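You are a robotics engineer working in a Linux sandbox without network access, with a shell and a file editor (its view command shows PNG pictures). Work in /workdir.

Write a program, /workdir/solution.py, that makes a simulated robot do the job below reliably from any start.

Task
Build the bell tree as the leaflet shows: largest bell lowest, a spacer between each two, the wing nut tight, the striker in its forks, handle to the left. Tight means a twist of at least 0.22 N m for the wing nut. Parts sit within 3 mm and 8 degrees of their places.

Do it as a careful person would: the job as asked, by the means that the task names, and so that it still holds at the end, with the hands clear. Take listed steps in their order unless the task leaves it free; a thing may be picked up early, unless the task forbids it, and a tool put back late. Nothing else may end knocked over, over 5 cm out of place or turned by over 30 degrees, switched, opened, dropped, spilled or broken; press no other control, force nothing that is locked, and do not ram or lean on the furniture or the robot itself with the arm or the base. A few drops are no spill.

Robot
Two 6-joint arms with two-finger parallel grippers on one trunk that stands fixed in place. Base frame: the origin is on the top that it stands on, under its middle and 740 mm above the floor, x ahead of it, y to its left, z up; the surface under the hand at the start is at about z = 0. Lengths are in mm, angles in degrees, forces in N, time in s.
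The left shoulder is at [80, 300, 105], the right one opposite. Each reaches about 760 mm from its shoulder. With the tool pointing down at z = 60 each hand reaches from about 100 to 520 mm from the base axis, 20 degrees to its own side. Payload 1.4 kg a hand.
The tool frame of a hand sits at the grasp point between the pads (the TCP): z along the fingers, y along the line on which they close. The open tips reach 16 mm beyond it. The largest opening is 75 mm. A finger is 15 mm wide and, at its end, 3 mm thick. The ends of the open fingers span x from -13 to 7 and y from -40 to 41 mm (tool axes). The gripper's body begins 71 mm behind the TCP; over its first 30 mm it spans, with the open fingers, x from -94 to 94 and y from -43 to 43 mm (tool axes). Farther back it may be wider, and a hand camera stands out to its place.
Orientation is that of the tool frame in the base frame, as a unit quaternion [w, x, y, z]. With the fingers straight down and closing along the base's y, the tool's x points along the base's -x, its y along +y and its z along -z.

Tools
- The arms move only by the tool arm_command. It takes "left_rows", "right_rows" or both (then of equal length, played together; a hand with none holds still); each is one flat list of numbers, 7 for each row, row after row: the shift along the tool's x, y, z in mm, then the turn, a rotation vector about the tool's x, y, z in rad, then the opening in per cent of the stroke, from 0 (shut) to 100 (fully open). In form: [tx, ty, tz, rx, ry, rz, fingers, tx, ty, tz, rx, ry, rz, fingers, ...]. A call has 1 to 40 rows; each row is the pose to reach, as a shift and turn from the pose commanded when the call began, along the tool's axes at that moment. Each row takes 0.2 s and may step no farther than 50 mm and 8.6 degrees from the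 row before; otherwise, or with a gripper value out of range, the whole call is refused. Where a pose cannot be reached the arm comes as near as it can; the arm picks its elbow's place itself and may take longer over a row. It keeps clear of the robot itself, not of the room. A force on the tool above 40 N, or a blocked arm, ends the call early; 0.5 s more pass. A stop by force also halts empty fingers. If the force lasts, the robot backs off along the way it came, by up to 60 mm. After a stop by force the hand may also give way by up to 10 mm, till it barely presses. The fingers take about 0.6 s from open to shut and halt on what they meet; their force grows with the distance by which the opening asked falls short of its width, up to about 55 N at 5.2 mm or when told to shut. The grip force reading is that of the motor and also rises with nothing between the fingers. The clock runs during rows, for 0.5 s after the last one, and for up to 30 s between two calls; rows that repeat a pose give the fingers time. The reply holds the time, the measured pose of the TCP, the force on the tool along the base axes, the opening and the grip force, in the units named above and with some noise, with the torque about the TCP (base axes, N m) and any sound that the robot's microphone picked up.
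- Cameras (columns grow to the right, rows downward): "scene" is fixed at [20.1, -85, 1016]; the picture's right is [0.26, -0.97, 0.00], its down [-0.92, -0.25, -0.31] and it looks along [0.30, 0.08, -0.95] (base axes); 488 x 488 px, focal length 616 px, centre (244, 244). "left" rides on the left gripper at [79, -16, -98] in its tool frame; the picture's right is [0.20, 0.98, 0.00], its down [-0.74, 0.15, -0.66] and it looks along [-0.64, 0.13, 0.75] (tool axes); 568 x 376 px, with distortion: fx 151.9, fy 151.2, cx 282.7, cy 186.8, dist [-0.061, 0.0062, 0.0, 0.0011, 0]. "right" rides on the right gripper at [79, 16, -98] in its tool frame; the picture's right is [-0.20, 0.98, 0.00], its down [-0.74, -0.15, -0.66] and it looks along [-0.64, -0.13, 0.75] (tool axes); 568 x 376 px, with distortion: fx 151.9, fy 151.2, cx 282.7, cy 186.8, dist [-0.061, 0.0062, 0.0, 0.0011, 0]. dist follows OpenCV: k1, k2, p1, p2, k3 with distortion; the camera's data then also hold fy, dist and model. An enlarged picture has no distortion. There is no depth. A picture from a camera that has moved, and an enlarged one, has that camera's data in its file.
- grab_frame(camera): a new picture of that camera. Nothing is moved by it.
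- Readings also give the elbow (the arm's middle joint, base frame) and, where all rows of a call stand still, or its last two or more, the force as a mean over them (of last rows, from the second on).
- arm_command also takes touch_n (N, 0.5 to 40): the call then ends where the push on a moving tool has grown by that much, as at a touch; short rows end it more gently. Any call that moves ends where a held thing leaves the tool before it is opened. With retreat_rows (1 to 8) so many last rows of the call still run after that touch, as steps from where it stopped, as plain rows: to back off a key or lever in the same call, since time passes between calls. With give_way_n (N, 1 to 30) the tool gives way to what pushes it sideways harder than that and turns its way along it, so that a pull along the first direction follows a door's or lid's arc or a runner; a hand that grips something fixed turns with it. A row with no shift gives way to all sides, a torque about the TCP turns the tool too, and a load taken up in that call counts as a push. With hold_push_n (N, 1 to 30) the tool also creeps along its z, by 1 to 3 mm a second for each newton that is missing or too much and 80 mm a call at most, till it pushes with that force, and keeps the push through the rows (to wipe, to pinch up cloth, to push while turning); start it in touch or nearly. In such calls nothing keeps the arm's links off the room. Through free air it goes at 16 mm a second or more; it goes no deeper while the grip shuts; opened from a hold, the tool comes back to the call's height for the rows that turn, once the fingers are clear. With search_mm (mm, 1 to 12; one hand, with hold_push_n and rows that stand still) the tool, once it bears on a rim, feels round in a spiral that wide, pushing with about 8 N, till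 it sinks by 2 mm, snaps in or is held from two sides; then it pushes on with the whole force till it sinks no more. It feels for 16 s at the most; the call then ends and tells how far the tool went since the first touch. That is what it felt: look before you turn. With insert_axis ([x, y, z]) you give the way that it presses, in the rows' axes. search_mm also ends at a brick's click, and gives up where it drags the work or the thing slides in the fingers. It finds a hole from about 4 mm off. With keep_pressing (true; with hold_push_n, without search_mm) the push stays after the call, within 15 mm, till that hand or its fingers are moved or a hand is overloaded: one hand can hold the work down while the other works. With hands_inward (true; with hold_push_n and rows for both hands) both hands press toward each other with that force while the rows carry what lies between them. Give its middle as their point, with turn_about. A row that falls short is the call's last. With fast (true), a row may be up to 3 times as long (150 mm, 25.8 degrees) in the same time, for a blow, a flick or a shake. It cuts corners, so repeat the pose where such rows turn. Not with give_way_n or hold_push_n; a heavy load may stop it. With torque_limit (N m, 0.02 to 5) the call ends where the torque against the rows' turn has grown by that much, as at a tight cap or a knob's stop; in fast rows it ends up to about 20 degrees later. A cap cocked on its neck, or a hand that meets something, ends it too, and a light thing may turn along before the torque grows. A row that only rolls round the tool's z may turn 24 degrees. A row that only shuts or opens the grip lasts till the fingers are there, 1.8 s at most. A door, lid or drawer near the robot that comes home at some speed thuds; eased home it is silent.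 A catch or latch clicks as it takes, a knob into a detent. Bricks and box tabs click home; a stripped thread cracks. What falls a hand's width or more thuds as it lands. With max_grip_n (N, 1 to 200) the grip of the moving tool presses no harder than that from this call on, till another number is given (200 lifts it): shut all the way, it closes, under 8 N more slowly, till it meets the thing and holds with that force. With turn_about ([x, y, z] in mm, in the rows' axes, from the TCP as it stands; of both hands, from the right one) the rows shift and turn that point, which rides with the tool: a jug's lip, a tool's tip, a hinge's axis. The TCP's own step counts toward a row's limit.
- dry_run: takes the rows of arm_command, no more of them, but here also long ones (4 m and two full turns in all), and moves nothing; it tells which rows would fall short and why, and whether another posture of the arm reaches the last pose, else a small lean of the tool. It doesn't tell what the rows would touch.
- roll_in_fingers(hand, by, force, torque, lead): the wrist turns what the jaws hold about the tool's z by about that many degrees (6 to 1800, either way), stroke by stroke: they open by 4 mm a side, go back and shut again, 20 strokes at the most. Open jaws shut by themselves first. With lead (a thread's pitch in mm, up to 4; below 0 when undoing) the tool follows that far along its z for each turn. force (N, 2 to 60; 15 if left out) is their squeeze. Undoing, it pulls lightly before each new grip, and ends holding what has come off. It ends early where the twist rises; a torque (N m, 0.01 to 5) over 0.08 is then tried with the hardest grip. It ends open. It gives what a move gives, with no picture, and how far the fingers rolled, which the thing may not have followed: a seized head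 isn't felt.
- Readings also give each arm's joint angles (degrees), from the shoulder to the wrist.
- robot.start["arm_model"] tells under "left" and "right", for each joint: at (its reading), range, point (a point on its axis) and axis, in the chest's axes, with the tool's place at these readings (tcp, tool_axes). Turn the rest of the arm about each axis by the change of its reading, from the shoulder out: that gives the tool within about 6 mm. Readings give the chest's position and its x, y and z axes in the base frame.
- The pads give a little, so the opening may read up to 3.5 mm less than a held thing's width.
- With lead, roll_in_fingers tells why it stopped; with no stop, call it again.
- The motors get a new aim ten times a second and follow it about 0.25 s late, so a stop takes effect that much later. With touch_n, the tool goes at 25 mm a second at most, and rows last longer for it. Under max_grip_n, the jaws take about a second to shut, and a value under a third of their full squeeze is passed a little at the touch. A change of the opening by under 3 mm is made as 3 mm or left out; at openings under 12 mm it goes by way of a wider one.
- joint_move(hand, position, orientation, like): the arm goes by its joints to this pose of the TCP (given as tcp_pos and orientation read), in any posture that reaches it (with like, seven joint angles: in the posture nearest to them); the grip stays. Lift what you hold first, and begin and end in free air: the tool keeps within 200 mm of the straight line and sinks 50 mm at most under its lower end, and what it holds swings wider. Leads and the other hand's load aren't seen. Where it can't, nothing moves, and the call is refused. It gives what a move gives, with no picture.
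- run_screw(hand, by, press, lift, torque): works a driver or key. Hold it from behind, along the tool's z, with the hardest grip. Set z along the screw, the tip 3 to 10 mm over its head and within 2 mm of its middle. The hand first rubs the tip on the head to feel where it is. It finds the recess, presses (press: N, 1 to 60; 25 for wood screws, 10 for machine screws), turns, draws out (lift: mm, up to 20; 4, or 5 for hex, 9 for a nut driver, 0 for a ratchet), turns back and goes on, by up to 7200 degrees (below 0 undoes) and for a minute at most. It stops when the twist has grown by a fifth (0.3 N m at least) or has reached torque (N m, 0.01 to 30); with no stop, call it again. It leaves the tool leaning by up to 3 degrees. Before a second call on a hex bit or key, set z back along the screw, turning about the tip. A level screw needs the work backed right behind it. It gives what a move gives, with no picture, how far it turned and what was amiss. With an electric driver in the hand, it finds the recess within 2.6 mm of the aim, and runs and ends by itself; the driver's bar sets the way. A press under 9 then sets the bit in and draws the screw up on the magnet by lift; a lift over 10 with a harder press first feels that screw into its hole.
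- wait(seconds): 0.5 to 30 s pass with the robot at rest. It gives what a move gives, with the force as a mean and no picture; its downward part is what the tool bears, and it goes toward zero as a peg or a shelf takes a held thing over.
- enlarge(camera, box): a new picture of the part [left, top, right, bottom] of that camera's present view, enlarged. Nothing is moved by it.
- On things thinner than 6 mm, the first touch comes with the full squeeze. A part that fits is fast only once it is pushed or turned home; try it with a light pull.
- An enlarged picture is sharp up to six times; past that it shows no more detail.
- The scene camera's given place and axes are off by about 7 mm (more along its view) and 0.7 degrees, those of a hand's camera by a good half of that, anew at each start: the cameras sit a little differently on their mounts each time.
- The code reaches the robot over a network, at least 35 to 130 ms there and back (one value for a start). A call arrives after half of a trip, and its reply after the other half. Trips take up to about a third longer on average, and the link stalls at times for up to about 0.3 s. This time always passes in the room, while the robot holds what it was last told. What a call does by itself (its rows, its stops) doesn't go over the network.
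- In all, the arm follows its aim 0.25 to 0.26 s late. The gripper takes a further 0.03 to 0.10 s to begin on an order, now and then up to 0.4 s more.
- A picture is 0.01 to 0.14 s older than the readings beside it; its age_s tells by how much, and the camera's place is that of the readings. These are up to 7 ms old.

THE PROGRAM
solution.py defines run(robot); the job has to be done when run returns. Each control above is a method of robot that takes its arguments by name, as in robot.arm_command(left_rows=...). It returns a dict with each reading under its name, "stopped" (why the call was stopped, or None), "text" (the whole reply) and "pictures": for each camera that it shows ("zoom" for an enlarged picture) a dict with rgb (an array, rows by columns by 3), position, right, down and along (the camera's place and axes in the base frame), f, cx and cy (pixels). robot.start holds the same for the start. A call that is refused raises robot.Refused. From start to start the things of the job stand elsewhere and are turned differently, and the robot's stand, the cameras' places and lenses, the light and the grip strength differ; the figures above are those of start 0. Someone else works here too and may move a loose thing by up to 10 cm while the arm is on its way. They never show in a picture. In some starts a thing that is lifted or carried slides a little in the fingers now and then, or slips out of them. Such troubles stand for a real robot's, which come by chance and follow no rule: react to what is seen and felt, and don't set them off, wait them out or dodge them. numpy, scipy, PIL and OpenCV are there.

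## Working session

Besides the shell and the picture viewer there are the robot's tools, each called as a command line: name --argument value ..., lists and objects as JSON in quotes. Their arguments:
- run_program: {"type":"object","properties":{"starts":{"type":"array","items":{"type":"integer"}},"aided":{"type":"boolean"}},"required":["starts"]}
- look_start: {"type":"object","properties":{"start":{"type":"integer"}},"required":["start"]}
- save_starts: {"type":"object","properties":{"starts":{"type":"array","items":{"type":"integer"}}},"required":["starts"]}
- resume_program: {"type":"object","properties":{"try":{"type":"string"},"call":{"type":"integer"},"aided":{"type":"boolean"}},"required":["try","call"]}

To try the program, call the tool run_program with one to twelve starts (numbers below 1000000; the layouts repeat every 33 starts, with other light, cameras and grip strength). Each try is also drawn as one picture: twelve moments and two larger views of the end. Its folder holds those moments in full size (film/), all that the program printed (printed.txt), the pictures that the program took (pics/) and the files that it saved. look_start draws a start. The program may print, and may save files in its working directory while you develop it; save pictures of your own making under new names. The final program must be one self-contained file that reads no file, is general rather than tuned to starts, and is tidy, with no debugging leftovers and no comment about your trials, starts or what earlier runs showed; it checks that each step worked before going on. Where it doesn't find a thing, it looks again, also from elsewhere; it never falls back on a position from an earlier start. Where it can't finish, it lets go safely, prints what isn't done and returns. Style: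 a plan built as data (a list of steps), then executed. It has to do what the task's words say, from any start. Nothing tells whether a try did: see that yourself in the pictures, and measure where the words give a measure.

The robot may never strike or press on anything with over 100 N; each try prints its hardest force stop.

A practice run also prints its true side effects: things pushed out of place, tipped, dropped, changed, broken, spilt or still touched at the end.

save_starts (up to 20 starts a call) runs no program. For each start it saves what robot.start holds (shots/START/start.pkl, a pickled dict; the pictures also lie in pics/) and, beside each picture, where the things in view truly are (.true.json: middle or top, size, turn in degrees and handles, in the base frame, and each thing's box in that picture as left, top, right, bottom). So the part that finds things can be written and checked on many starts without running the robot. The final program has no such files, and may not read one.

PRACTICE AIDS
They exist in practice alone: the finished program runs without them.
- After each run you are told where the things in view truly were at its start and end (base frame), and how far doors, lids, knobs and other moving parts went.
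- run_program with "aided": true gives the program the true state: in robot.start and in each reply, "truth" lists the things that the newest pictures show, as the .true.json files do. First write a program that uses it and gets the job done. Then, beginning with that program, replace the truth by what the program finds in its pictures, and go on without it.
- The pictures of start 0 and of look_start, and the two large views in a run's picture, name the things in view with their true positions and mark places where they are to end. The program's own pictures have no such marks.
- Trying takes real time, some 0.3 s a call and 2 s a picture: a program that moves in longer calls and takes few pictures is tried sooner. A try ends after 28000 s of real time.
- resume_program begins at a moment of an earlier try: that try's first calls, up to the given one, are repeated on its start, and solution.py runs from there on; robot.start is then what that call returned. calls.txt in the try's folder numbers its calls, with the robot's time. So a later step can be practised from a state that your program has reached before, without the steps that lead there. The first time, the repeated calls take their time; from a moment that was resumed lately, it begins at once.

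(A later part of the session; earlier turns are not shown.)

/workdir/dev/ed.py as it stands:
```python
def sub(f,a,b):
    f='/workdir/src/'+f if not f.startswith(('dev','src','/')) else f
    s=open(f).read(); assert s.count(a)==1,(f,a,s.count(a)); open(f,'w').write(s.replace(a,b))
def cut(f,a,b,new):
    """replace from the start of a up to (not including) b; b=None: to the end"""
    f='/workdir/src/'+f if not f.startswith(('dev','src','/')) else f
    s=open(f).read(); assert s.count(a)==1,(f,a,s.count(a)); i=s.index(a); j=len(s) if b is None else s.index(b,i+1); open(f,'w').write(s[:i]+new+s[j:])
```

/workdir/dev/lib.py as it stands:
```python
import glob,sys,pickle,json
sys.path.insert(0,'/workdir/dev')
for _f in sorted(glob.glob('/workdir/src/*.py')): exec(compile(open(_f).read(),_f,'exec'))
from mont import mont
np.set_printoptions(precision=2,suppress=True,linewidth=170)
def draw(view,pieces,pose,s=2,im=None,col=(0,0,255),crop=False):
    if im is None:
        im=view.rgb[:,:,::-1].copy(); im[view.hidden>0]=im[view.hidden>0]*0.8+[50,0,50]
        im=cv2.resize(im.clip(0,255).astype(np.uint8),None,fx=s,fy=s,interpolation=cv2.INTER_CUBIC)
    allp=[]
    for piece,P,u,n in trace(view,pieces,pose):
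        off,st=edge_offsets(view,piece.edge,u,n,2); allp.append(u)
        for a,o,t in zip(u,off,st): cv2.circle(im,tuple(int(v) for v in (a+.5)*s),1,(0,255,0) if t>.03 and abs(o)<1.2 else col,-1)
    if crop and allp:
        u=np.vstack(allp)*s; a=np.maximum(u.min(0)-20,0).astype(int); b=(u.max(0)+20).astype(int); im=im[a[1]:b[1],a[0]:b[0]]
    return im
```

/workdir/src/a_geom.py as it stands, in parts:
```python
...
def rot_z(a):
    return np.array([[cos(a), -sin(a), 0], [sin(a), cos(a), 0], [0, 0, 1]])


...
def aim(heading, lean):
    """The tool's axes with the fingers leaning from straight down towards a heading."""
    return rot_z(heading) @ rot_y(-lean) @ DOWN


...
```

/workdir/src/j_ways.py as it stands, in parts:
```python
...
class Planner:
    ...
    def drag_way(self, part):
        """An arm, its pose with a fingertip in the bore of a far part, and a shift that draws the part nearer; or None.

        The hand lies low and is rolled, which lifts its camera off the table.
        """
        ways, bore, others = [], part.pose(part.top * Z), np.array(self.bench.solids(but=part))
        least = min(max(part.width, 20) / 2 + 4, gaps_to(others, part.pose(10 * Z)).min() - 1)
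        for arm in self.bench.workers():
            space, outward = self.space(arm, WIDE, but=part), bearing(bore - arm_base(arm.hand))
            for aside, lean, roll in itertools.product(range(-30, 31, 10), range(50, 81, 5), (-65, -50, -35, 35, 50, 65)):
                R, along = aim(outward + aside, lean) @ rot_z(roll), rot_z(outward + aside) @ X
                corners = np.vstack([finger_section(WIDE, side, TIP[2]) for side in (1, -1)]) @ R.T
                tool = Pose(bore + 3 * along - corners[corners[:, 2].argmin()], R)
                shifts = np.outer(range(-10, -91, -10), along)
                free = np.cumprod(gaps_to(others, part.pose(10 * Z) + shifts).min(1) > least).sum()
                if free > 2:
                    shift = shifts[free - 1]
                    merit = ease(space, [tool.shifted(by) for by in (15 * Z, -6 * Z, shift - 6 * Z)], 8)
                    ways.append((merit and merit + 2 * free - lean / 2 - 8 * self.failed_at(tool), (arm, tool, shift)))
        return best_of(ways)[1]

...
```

```bash
cd /workdir && cat > /tmp/e5.py <<'E'
import sys; sys.path.insert(0,'dev')
from ed import *
f='src/j_ways.py'
sub(f,"""            for aside, lean, roll in itertools.product(range(-30, 31, 10), range(50, 81, 5), (-65, -50, -35, 35, 50, 65)):
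                R, along = aim(outward + aside, lean) @ rot_z(roll), rot_z(outward + aside) @ X
""","""            for aside, lean, roll in itertools.product(range(-30, 31, 10), range(50, 81, 5), (-80, -65, -45, 45, 65, 80)):
                R, along = aim(outward + aside, lean) @ rot_z(roll), rot_z(outward + aside) @ X
""")
sub(f,"for by in (15 * Z, -6 * Z, shift - 6 * Z)], 8)","for by in (15 * Z, -8 * Z, shift - 8 * Z)], 4)")
E
python3 /tmp/e5.py; export OMP_NUM_THREADS=1 OPENBLAS_NUM_THREADS=1; L=($(cat /tmp/layouts.txt)); (BERTH=-10 timeout 250 python3 -m cProfile -s cumtime dev/fake.py 057_start229 > /tmp/fa.txt 2>&1 &  BERTH=-10 timeout 250 python3 dev/fake.py 057_start231 057_start202 > /tmp/fb.txt 2>&1; wait); head -40 /tmp/fa.txt | cut -c1-150; cat /tmp/fb.txt
```

```text
ok   057_start229 L31 s0 |96 r50 |s r30 |88 r35 |s r30 |80 r50 |s r30 |72 r35 |s r30 |64 DRAG r50 |s r30 |56 r40 |start r-32 PUT r40 |turn |lay r35x15
         39124796 function calls (39106799 primitive calls) in 109.827 seconds

   Ordered by: cumulative time

   ncalls  tottime  percall  cumtime  percall filename:lineno(function)
    530/1    0.006    0.000  109.838  109.838 {built-in method builtins.exec}
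        1    0.000    0.000  109.838  109.838 fake.py:1(<module>)
        1    0.001    0.001  109.104  109.104 fake.py:60(simulate)
       16    0.000    0.000  109.084    6.818 z_run.py:24(carry_out)
       16    0.000    0.000  109.084    6.818 fake.py:71(action)
       13    0.000    0.000   99.373    7.644 k_job.py:59(fetch)
       11    0.000    0.000   98.374    8.943 k_job.py:274(stack)
       15    0.001    0.000   96.686    6.446 k_job.py:72(pick)
       29    0.008    0.000   88.875    3.065 j_ways.py:187(direct)
       32    0.348    0.011   61.061    1.908 j_ways.py:121(grasps)
    71332    0.184    0.000   51.602    0.001 f_plan.py:83(room_at)
    28807    0.142    0.000   41.854    0.001 j_ways.py:79(ease)
    33293    1.075    0.000   37.465    0.001 f_plan.py:68(room)
      261    0.003    0.000   32.331    0.124 j_ways.py:184(way)
      190    0.007    0.000   30.022    0.158 j_ways.py:147(rod_way)
8911/8740    0.012    0.000   28.012    0.003 {built-in method builtins.max}
     1539    0.004    0.000   27.171    0.018 j_ways.py:90(best_of)
     2252    0.006    0.000   27.160    0.012 j_ways.py:92(<genexpr>)
     3030    0.100    0.000   27.154    0.009 j_ways.py:158(<genexpr>)
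    94323    1.690    0.000   23.974    0.000 e_arm.py:79(solve)
    71442    1.677    0.000   22.734    0.000 j_ways.py:36(pose)
    94325    3.146    0.000   12.991    0.000 b_kin.py:31(joints_for)
        4    0.000    0.000   12.627    3.157 j_ways.py:235(detour)
    76365    3.720    0.000   10.916    0.000 b_kin.py:15(arm_chain)
    42306    0.037    0.000   10.499    0.000 e_arm.py:76(place)
    42306    0.625    0.000   10.463    0.000 e_arm.py:16(true_pose)
   642121    3.600    0.000    9.825    0.000 _linalg.py:2623(norm)
        4    0.000    0.000    9.738    2.434 j_ways.py:227(table_way)
    81216    3.636    0.000    9.370    0.000 f_plan.py:51(ball_gap)
   209623    0.664    0.000    8.911    0.000 a_geom.py:41(turn)
       33    0.001    0.000    8.732    0.265 i_bench.py:70(travel)
    76517    0.143    0.000    8.550    0.000 a_geom.py:110(tilt)
       33    0.041    0.001    8.418    0.255 f_plan.py:101(route)
    76521    0.781    0.000    8.407    0.000 a_geom.py:59(angle_between)
ok   057_start231 L0 s0 |96 r35 |s l35 |88 l35 |s l35 |80 r35 |s l30 |72 l35 |s l30 |64 r35 |s l-12s PUT l30 |56 r35 |start l-40 PUT l35 |turn |lay r20x-76 |slide |take 97s
ok   057_start202 L4 s0 |96 r35 |s r30 |88 r35 |s r30 |80 r35 |s r30 |72 r30 |s r30 |64 DRAG r50 |s r25 |56 r45 |start l42 PUT r45 |turn |lay r35x0 PUT r5x62 |slide |take 80s
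```

```bash
cd /workdir && export OMP_NUM_THREADS=1 OPENBLAS_NUM_THREADS=1; L=($(cat /tmp/layouts.txt)); A=""; B=""; for i in 1 3 6 8 9 13 16 18 19 20 21 22 26 29 30 5 27 25 2 7 10 11 12 14 15 17 23 24 28 32; do if [ -z "$T" ]; then A="$A ${L[$i]}"; T=1; else B="$B ${L[$i]}"; T=; fi; done
(BERTH=-10 nohup python3 dev/fake.py $A > /tmp/fa.txt 2>&1 &) ; (BERTH=-10 nohup python3 dev/fake.py $B > /tmp/fb.txt 2>&1 &); sleep 3; cat src/d_vision.py; awk 'length>125{print FILENAME": "FNR": "length}' src/*.py
```

```text
# ---------------------------------------------------------------- pictures

MIXES = {'gold': (0.5, 0.5, -1.0), 'red': (1.0, -1.0, 0.0), 'grey': (1.5, 0.0, -1.5),
         'bright': (0.33, 0.33, 0.33), 'dark': (-0.33, -0.33, -0.33)}


class View:
    """A picture without distortion and the pose of its camera."""

    def __init__(self, picture, pose=None):
        self.rgb = np.asarray(picture['rgb'], np.float32)
        self.pose = pose or camera_pose(picture)
        self.f = float(picture['f'])
        self.centre = np.array([picture['cx'], picture['cy']], float) - 0.5
        self.shape = self.rgb.shape[:2]
        self.hidden = np.zeros(self.shape, np.uint8)
        self.maps = {}

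    def depth(self, points):
        return (np.asarray(points, float) - self.pose.p) @ self.pose.R[:, 2]

    def project(self, points):
        v = (np.asarray(points, float) - self.pose.p) @ self.pose.R
        return v[..., :2] / np.maximum(v[..., 2:], 5.0) * self.f + self.centre

    def rays(self, pixels):
        v = (np.asarray(pixels, float) - self.centre) / self.f
        return unit(np.concatenate([v, np.ones_like(v[..., :1])], -1) @ self.pose.R.T)

    def within(self, pixels, border=2):
        pixels = np.asarray(pixels)
        return ((pixels >= border) & (pixels <= np.array(self.shape[::-1]) - 1 - border)).all(-1)

    def outline(self, points):
        pixels = np.clip(self.project(points), -2e4, 2e4).astype(np.float32)
        return cv2.convexHull(pixels)[:, 0]

    def mask(self, points):
        mask = np.zeros(self.shape, np.uint8)
        if self.depth(points).max() > 5:
            cv2.fillConvexPoly(mask, np.round(self.outline(points) * 8).astype(np.int32), 1, shift=3)
        return mask

    def hide(self, points, margin=2):
        """Leave out of all fits what a convex body covers."""
        disc = cv2.getStructuringElement(cv2.MORPH_ELLIPSE, (2 * margin + 1,) * 2)
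        self.hidden |= cv2.dilate(self.mask(points), disc)

    def shown(self, pixels):
        u = np.clip(np.round(pixels).astype(int), 0, np.array(self.shape[::-1]) - 1)
        return self.within(pixels) & (self.hidden[u[..., 1], u[..., 0]] == 0)

    def edge_map(self, edge):
        """A picture that falls by about 1 across an outline of that kind, from inside to outside."""
        if edge not in self.maps:
            level = cv2.blur(self.rgb.mean(2), (61, 61)) + 30
            image = self.rgb / level[..., None] * 2.2 if edge == 'any' else self.rgb @ np.float32(MIXES[edge]) / level * 1.5
            self.maps[edge] = cv2.GaussianBlur(image, (0, 0), 0.7)
        return self.maps[edge]

    def grain(self, edge):
        if (edge, 'grain') not in self.maps:
            steps = np.atleast_3d(np.diff(self.edge_map(edge)[::4], axis=1))
            self.maps[edge, 'grain'] = float(np.median(np.linalg.norm(steps, axis=2)))
        return self.maps[edge, 'grain']

    def shrunk(self, factor):
        """The same view with its pixels larger by a factor."""
        (cx, cy), scale = (self.centre + 0.5) / factor, {'dsize': None, 'fx': 1 / factor, 'fy': 1 / factor}
        view = View({'rgb': cv2.resize(self.rgb, interpolation=cv2.INTER_AREA, **scale),
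                     'f': self.f / factor, 'cx': cx, 'cy': cy}, self.pose)
        view.hidden = cv2.resize(self.hidden, interpolation=cv2.INTER_NEAREST, **scale)
        return view

    def slopes(self, edge, blur):
        if (edge, blur) not in self.maps:
            image = cv2.GaussianBlur(self.edge_map(edge), (0, 0), blur) * blur * 0.3
            self.maps[edge, blur] = cv2.Sobel(image, -1, 1, 0), cv2.Sobel(image, -1, 0, 1)
        return self.maps[edge, blur]


def camera_pose(picture):
    axes = np.column_stack([picture['right'], picture['down'], picture['along']])
    return Pose(picture['position'], Rotation.from_matrix(axes).as_matrix())


def sample(image, pixels):
    pixels = np.asarray(pixels, np.float32)
    return cv2.remap(image, pixels[..., 0], pixels[..., 1], cv2.INTER_LINEAR, borderMode=cv2.BORDER_REPLICATE)


def inside_by(hull, pixels):
    """How far pixels lie inside a convex outline."""
    along = np.roll(hull, -1, 0) - hull
    keep = np.linalg.norm(along, axis=1) > 1e-3
    inward = unit(along[keep])[:, ::-1] * [-1, 1]
    return (pixels @ inward.T - (hull[keep] * inward).sum(1)).min(1, initial=1e6)


def trace(view, pieces, pose, spacing=5.0):
    """Points along the visible outline of each piece: (piece, points in the part's frame, pixels, normals)."""
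    outlines = []
    for piece in pieces:
        world = pose(piece.points)
        facing = piece.facing is None or unit(view.pose.p - world.mean(0)) @ pose.R @ piece.facing > 0.12
        if facing and view.depth(world).min() > 10:
            pixels = view.project(world)
            order = cv2.convexHull(pixels.astype(np.float32), returnPoints=False)[:, 0]
            if len(order) > 2:
                outlines.append((piece, order, pixels[order], view.depth(world[order])))
    traced = []
    for piece, order, hull, depth in outlines:
        if not piece.edge:
            continue
        along = np.roll(hull, -1, 0) - hull
        length = np.linalg.norm(along, axis=1) + 1e-9
        ends = np.cumsum(length)
        count = int(np.clip(ends[-1] / spacing, 12, 400))
        at = (np.arange(count) + 0.5) * ends[-1] / count
        i = np.searchsorted(ends, at)
        j = (i + 1) % len(order)
        share = 1 - (ends[i] - at) / length[i]
        pixels = hull[i] + along[i] * share[:, None]
        share = (share * depth[i] / (share * depth[i] + (1 - share) * depth[j]))[:, None]
        points = piece.points[order[i]] * (1 - share) + piece.points[order[j]] * share
        normals = unit(along[i])[:, ::-1] * [1, -1]
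        keep = view.shown(pixels)
        for other, _, cover, _ in outlines:
            if isinstance(other, Body):
                keep &= ~other.covers(pose.inverse()(view.pose.p), points)
            elif other is not piece and other.layer >= piece.layer and other.facing is None:
                keep &= inside_by(cover, pixels) < -1.5
        if keep.any():
            traced.append((piece, points[keep], pixels[keep], normals[keep]))
    return traced


def edge_offsets(view, edge, pixels, normals, reach):
    """How far along each normal the edge lies, and how strong it is."""
    steps = np.arange(-reach - 1, reach + 1.01, 0.5)
    lines = pixels[:, None] + steps[None, :, None] * normals[:, None]
    across = normals[:, None, ::-1] * [1, -1]
    image = view.edge_map(edge)
    profile = sum(sample(image, lines + across * k) for k in (-1.5, 0, 1.5)) / 3
    fall = profile[:, :-2] - profile[:, 2:]
    fall = np.linalg.norm(fall, axis=2) if edge == 'any' else fall
    steps = steps[1:-1]
    peak = (fall[:, 1:-1] >= fall[:, :-2]) & (fall[:, 1:-1] > fall[:, 2:])
    merit = peak * np.sqrt(np.maximum(fall[:, 1:-1], 0)) * np.exp(-0.7 * (steps[1:-1] / reach) ** 2)
    i, k = np.arange(len(pixels)), merit.argmax(1) + 1
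    a, b, c = fall[i, k - 1], fall[i, k], fall[i, k + 1]
    offsets = steps[k] + np.clip(0.25 * (a - c) / np.minimum(a - 2 * b + c, -1e-6), -0.3, 0.3)
    return offsets, np.where(merit.max(1) > 0, b - 2 * view.grain(edge), 0.0)


class Fit:
    """A part's pose as fitted to pictures, with the share of its outline that was found."""

    def __init__(self, pose, support, count, shares):
        self.pose, self.support, self.count, self.shares = pose, support, count, shares

    @property
    def evenness(self):
        """The share that was found, with each kind of piece counting the same however long its outline is."""
        kinds = collections.defaultdict(list)
        for piece, share in self.shares.items():
            kinds[piece.layer, piece.weight].append(share)
        return np.mean([np.mean(shares) for shares in kinds.values()] or [0.0])


def fit_outline(views, pieces, start, slack, prior=None, anchor=(0, 0, 0), reaches=(10, 6, 4, 2.5, 2, 2)):
    """Move a part until its outline lies on the edges in the pictures.

    slack: how far the anchor (x, y, z) and the turn (about x, y, z) may be from the prior pose.
    """
    prior, pose, firm = prior or start, start, 1 / np.asarray(slack, float) ** 2
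    shares = {}
    for reach in reaches:
        pivot, rows, misses, weights, shares = pose(anchor), [], [], [], {}
        for view in views:
            for piece, points, pixels, normals in trace(view, pieces, pose):
                offsets, strength = edge_offsets(view, piece.edge, pixels, normals, reach)
                world = pose(points)
                local = (world - view.pose.p) @ view.pose.R
                slope = np.c_[normals, -(normals * local[:, :2]).sum(1) / local[:, 2]] * view.f / local[:, 2:]
                slope = slope @ view.pose.R.T
                rows.append(np.c_[slope, np.radians(np.cross(world - pivot, slope))])
                misses.append(offsets)
                weights.append(np.clip((strength - 0.02) / 0.06, 0, 1) * piece.weight)
                shares.setdefault(piece, []).extend((strength > 0.03) & (np.abs(offsets) < 1.2))
        if not rows:
            break
        rows, misses, weights = np.vstack(rows), np.concatenate(misses), np.concatenate(weights)
        away = np.r_[pivot - prior(anchor), turn_of(pose.R @ prior.R.T)]
        step = np.zeros(6)
        for scale in (1.0, 0.5, 0.3, 0.25):
            w = weights / (1 + ((misses - rows @ step) / (scale * reach)) ** 2) ** 2 / (0.45 * reach) ** 2
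            normal = rows.T @ (rows * w[:, None]) + np.diag(firm)
            step = np.linalg.solve(normal, rows.T @ (w * misses) - firm * away)
        pose = pose.turned(turn(step[3:]), pivot).shifted(step[:3])
    found = np.concatenate([[]] + list(shares.values()))
    return Fit(pose, found.mean() if len(found) else 0.0, int(found.sum()),
               {piece: float(np.mean(hits)) for piece, hits in shares.items()})


def slide_outline(view, pieces, pose, reach):
    """Swing a part about the camera, by up to reach pixels, to where its outline meets the most edge."""
    reach = int(np.clip(reach, 6, 110))
    step = 2 + reach // 30
    blur = step + 0.5
    shifts = block(range(-reach, reach + 1, step), range(-reach, reach + 1, step), [0])[:, :2]
    merit, middle = np.zeros(len(shifts)), []
    for piece, _, pixels, normals in trace(view, pieces, pose, spacing=8.0):
        at = shifts[:, None] + pixels
        du, dv = (np.atleast_3d(sample(image, at)) for image in view.slopes(piece.edge, blur))
        rise, cross = (du * n[:, :1] + dv * n[:, 1:] for n in (normals, normals[:, ::-1] * [1, -1]))
        fall = np.linalg.norm(rise, axis=2) if piece.edge == 'any' else -rise[..., 0]
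        merit += (np.clip(fall - np.linalg.norm(cross, axis=2), 0, 0.5) * view.shown(at)).sum(1) * piece.weight
        middle.append(pixels)
    if not middle:
        return pose
    middle = np.vstack(middle).mean(0)
    best = shifts[np.argmax(merit * (1 - 0.15 * (shifts ** 2).sum(1) / reach ** 2))]
    return pose.turned(swing(view.rays(middle), view.rays(middle + best)), view.pose.p)


src/c_shapes.py: 103: 127
src/h_find.py: 113: 134
src/h_find.py: 114: 126
src/i_bench.py: 234: 126
src/i_bench.py: 272: 133
src/i_bench.py: 440: 129
src/j_ways.py: 175: 126
src/j_ways.py: 223: 129
src/j_ways.py: 231: 128
src/j_ways.py: 241: 128
```

```bash
cd /workdir; cat /tmp/fa.txt /tmp/fb.txt | cut -c1-200; pgrep -fa fake.py; wc -l src/*.py
```

```text
   114 src/a_geom.py
    52 src/b_kin.py
   153 src/c_shapes.py
   226 src/d_vision.py
   266 src/e_arm.py
   145 src/f_plan.py
   114 src/g_things.py
   166 src/h_find.py
   440 src/i_bench.py
   278 src/j_ways.py
   483 src/k_job.py
    47 src/z_run.py
  2484 total
```

```bash
cd /workdir; cat src/a_geom.py src/b_kin.py src/c_shapes.py
```

```text
import collections
import contextlib
import copy
import itertools

import cv2
import numpy as np
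from scipy.optimize import least_squares
from scipy.sparse.csgraph import dijkstra
from scipy.spatial import ConvexHull
from scipy.spatial.transform import Rotation

# Lengths are in mm and angles in degrees.

# ---------------------------------------------------------------- geometry

X, Y, Z = np.eye(3)
DOWN = np.diag([-1.0, 1.0, -1.0])


def cos(angle):
    return np.cos(np.radians(angle))


def sin(angle):
    return np.sin(np.radians(angle))


def rot_x(a):
    return np.array([[1, 0, 0], [0, cos(a), -sin(a)], [0, sin(a), cos(a)]])


def rot_y(a):
    return np.array([[cos(a), 0, sin(a)], [0, 1, 0], [-sin(a), 0, cos(a)]])


def rot_z(a):
    return np.array([[cos(a), -sin(a), 0], [sin(a), cos(a), 0], [0, 0, 1]])


def turn(vector):
    """The rotation matrix of a rotation vector."""
    return cv2.Rodrigues(np.radians(np.asarray(vector, float)))[0]


def turn_of(matrix):
    """The rotation vector of a rotation matrix."""
    return np.degrees(Rotation.from_matrix(matrix).as_rotvec())


def size(vector):
    return float(np.linalg.norm(vector))


def unit(vector):
    return vector / (np.linalg.norm(vector, axis=-1, keepdims=True) + 1e-12)


def angle_between(a, b):
    return float(np.degrees(np.arctan2(size(np.cross(a, b)), np.dot(a, b))))


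def swing(a, b):
    """The least rotation that takes the direction a to the direction b."""
    return turn(unit(np.cross(a, b)) * angle_between(a, b))


def bearing(vector):
    return float(np.degrees(np.arctan2(vector[1], vector[0])))


def wrap(angle, period=360.0):
    return (angle + period / 2) % period - period / 2


def aim(heading, lean):
    """The tool's axes with the fingers leaning from straight down towards a heading."""
    return rot_z(heading) @ rot_y(-lean) @ DOWN


class Pose:
    """A rigid placement: pose @ pose chains two, pose(points) carries points."""

    def __init__(self, p=(0, 0, 0), R=None):
        self.p = np.array(p, float)
        self.R = np.eye(3) if R is None else np.array(R, float)

    def __call__(self, points):
        return np.asarray(points, float) @ self.R.T + self.p

    def __matmul__(self, other):
        return Pose(self(other.p), self.R @ other.R)

    def inverse(self):
        return Pose(-self.R.T @ self.p, self.R.T)

    def shifted(self, by):
        return Pose(self.p + by, self.R)

    def turned(self, R, about):
        return Pose(R @ (self.p - about) + about, R @ self.R)

    def towards(self, other, share):
        return Pose(self.p + (other.p - self.p) * share, turn(turn_of(other.R @ self.R.T) * share) @ self.R)

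    @property
    def yaw(self):
        return bearing(self.R[:, 0])

    @property
    def tilt(self):
        return angle_between(self.R[:, 2], Z)


# ---------------------------------------------------------------- the arms' kinematics

SIDE = {'left': 1.0, 'right': -1.0}
JOINT_LOW = np.array([-148.0, -88.0, 28.0, -88.0, 2.0, -118.0])
JOINT_HIGH = np.array([173.0, 118.0, 175.0, 88.0, 178.0, 118.0])
UPPER_ARM, FOREARM, WRIST_DROP = 264.0, np.array([245.0, 0.0, 60.0]), 74.0
WRIST_IN_TOOL = np.array([-44.0, 0.0, -166.3])
TIP = np.array([0.0, 0.0, 16.0])


def arm_base(hand):
    return np.array([60.0, 300.0 * SIDE[hand], 105.0])


def arm_chain(hand, q):
    """The shoulder, the elbow, the wrist's first joint, its middle and the motor ahead of that; and the tool's pose."""
    s = SIDE[hand]
    R = rot_z(-s * q[0])
    points = [arm_base(hand) + R @ (20 * X)]
    for angle, link in ((q[1], UPPER_ARM * Z), (q[2] - 90, FOREARM), (q[3] - 90, -WRIST_DROP * Z)):
        R = R @ rot_y(angle)
        points.append(points[-1] + R @ link)
    tool = R @ rot_x(s * (q[4] - 90)) @ rot_z(s * q[5]) @ DOWN
    return points + [points[-1] + R @ (60 * X)], Pose(points[-1] - tool @ WRIST_IN_TOOL, tool)


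def tool_pose(hand, q):
    return arm_chain(hand, q)[1]


def joints_for(hand, pose):
    """The joint angles that give a tool pose, or None where it lies too far off."""
    s = SIDE[hand]
    wrist = pose(WRIST_IN_TOOL) - arm_base(hand)
    heading = bearing(wrist)
    M = rot_z(-heading) @ pose.R @ DOWN
    pitch, roll = bearing([M[2, 2], M[0, 2]]), bearing([M[1, 1], M[1, 0]])
    sideways = -np.degrees(np.arcsin(np.clip(M[1, 2], -1, 1)))
    reach = np.array([size(wrist[:2]) - 20 + WRIST_DROP * sin(pitch), wrist[2] + WRIST_DROP * cos(pitch)])
    bend = (UPPER_ARM ** 2 + size(reach) ** 2 - size(FOREARM) ** 2) / (2 * UPPER_ARM * size(reach))
    if abs(bend) > 1:
        return None
    shoulder = 90 - bearing(reach) - np.degrees(np.arccos(bend))
    forearm = bearing(FOREARM[::2]) - bearing(reach - UPPER_ARM * np.array([sin(shoulder), cos(shoulder)]))
    return np.array([-s * heading, shoulder, forearm - shoulder + 90, pitch - forearm + 90, 90 + s * sideways, s * roll])


def joint_room(q):
    """How far the joints are from their nearest end."""
    return -99.0 if q is None else float(min((q - JOINT_LOW).min(), (JOINT_HIGH - q).min()))


# ---------------------------------------------------------------- the parts' shapes

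class Piece:
    """A convex piece of a part, with the kind of edge that its outline makes in a picture.

    A piece hides the outlines of the other pieces of its layer and of the layers below.
    A flat piece hides nothing, and shows only from the side that it faces.
    """

    def __init__(self, points, edge, layer=0, weight=1.0, facing=None):
        self.points = np.asarray(points, float)
        self.edge, self.layer, self.weight, self.facing = edge, layer, weight, facing


class Body(Piece):
    """A piece that hides just what lies behind it."""

    def __init__(self, points, edge):
        super().__init__(points, edge)
        self.faces = np.unique(ConvexHull(self.points).equations.round(5), axis=0) + [0, 0, 0, 0.25]

    def covers(self, eye, points):
        start, end = self.faces @ [*eye, 1], points @ self.faces[:, :3].T + self.faces[:, 3]
        share = start / (start - end + 1e-9)
        enters = np.where(start > 0, np.where(end > 0, np.inf, share), 0).max(1)
        return enters < np.where((start <= 0) & (end > 0), share, 1).min(1)


def lathe(profile, count=48, centre=(0, 0, 0)):
    """Points on the rings (radius, height) of a round body."""
    a = np.arange(count) * 360.0 / count
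    return np.vstack([np.c_[r * cos(a), r * sin(a), np.full(count, z)] for r, z in profile]) + centre


def block(xs, ys, zs):
    return np.array(list(itertools.product(xs, ys, zs)), float)


def chamfered(radius, low, high, by):
    return [(radius - by, low), (radius, low + by), (radius, high - by), (radius - by, high)]


def mouth(radius, height, edge, facing=Z):
    return Piece(lathe([(radius, height)]), edge, layer=1, facing=facing)


BELL_WIDTHS = (96, 88, 80, 72, 64, 56)
BOSS_HEIGHT, BOSS_RADIUS, BELL_BORE_LENGTH, BORE_RADIUS = 9.0, 10.0, 11.0, 4.5
SPACER_HEIGHT, SPACER_RADIUS = 10.0, 9.5
HUB_HEIGHT, HUB_RADIUS = 10.9, 8.5
PLATE, PLATE_FOOT, FLANGE_TOP = np.array([85.3, 68.5, 17.0]), 3.2, 21.0
ROD = np.array([0.0, 13.5, 0.0])
ROD_TOP, THREAD_FOOT, SLEEVE_TOP, PITCH = 178.0, 166.0, 50.0, 1.25
FORK_X, FORK_Y, FORK_FLOOR, FORK_TOP = 35.0, -52.5, 29.0, 39.0
# The nut stands, lies on its hub, or lies on its hub and on one or both of its wings.
NUT_RESTS = [np.eye(3), rot_x(90), rot_x(90) @ rot_z(17.5), rot_x(90) @ rot_z(-17.5), rot_x(123)]


def bell_height(width):
    return 11.0 + width / 4


def bell_shape(width):
    """A bell, with the origin at the middle of its rim."""
    top, t = bell_height(width), np.linspace(0, 85, 18)
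    dome = np.c_[width / 2 * cos(t) ** 0.57, (top - BOSS_HEIGHT) * sin(t) ** 1.25]
    return [Piece(lathe(dome, 72), 'gold'),
            Piece(lathe(chamfered(BOSS_RADIUS, top - BOSS_HEIGHT - 1, top, 0.8)), 'gold'),
            mouth(BORE_RADIUS, top, 'dark')]


def spacer_shape():
    return [Piece(lathe(chamfered(SPACER_RADIUS, 0, SPACER_HEIGHT, 0.7)), 'red')]


def nut_shape():
    """The wing nut, with the origin under the middle of its hub and the wings along x."""
    def wing(side, corners, faces):
        return np.array([(side * x, 1.85 * y, z) for x, z in corners for y in faces])

    outline = [(7, 0.9), (14.2, 4.2), (21, 13.3), (21, 20), (20, 21), (14.2, 21), (7, 10.8)]
    pieces = [Body(lathe(chamfered(HUB_RADIUS, 0, HUB_HEIGHT, 0.6)), 'any')]
    pieces += [Body(wing(side, outline, (-1, 1)), 'any') for side in (1, -1)]
    for side in (1, -1):
        pieces.append(Piece(wing(side, outline[-2:], (-1, 1)), 'any', 1, facing=unit([-side, 0, 0.7])))
        pieces += [Piece(wing(side, outline, [y]), 'any', 1, facing=y * Y) for y in (1, -1)]
    return pieces + [mouth(HUB_RADIUS, HUB_HEIGHT - 0.5, 'any'), mouth(4.4, HUB_HEIGHT, 'any'), mouth(4.2, 0, 'any', -Z)]


def striker_shape():
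    """The striker, with the origin at the middle of its axis, x towards its head and a flat side down."""
    def bar(profile, count):
        return lathe(profile, count)[:, [2, 0, 1]]
    return [Piece(bar(chamfered(8.4, -87.5, -40, 1.5), 6), 'any'),
            Piece(bar(chamfered(8.25, 75.8, 87.5, 1.3), 6), 'gold'),
            Piece(bar([(2.55, -41), (2.55, 76)], 16), 'gold')]


def plate_points():
    ball = unit(np.vstack([lathe([(1, z) for z in (-1, -0.4, 0, 0.4, 1)], 16), Z, -Z]))
    corners = block((-1, 1), (-1, 1), (-1, 1))
    middle = Z * (PLATE[2] + PLATE_FOOT) / 2
    return np.vstack([middle + corner * (PLATE - middle - 3) + 3 * ball[(ball * corner > -0.01).all(1)] for corner in corners])


def fork_pieces():
    pieces = []
    for x in (-FORK_X, FORK_X):
        xs = (x - 4, x + 4)
        pieces.append(block(xs, (FORK_Y - 9, FORK_Y + 9), (PLATE[2], FORK_FLOOR)))
        for s in (-1, 1):
            pieces.append(np.vstack([block(xs, (FORK_Y + 4 * s, FORK_Y + 9 * s), (FORK_FLOOR - 1, FORK_TOP - 3.5)),
                                     block(xs, (FORK_Y + 6.5 * s, FORK_Y + 9 * s), (FORK_TOP,))]))
    return [Piece(points, 'bright', layer=1, weight=0.5) for points in pieces]


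def rod_piece(low):
    return Piece(lathe([(4, low), (4, ROD_TOP - 1.3), (2.7, ROD_TOP)], 48, ROD), 'any', layer=20)


def stand_shape(covered=SLEEVE_TOP):
    return [Piece(plate_points(), 'grey'), *fork_pieces(),
            Piece(lathe([(18, FLANGE_TOP)], 72, ROD), 'bright', layer=1),
            Piece(lathe([(9, FLANGE_TOP), (9, SLEEVE_TOP)], 48, ROD), 'any', layer=2, weight=0.5),
            rod_piece(covered)]


# ---------------------------------------------------------------- the gripper's shape

def finger_section(opening, side, z, thickness=None):
    """The corners of a cut through a finger, in the tool's frame."""
    back, face = 16.0 - z, opening / 2 + 0.2
    return block((5.0, -6.1 - 0.89 * back), (side * face, side * (face + (thickness or 2.75 + 0.18 * back))), (z,))


def finger_tips(opening):
    pieces = []
    for side in (1, -1):
        cuts = [finger_section(opening, side, z) for z in (16, -3, -1, -30)]
        pieces += [Piece(np.vstack(cuts[:2]), 'dark'), Piece(np.vstack(cuts[2:]), None)]
    return pieces


def gripper_bodies(opening):
    """Convex bodies that together cover the gripper as its own camera sees it."""
    bodies = [block((-92, 8), (-64, 64), (-69, -105)), lathe([(34, -100), (34, -200)], 16, (-44, 0, 0))]
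    for side in (1, -1):
        knee = finger_section(opening, side, -7)
        bodies.append(np.vstack([finger_section(opening, side, 16), knee]))
        bodies.append(np.vstack([knee, finger_section(opening, side, -55, 28), finger_section(opening, side, -72, 27)]))
    return bodies
```

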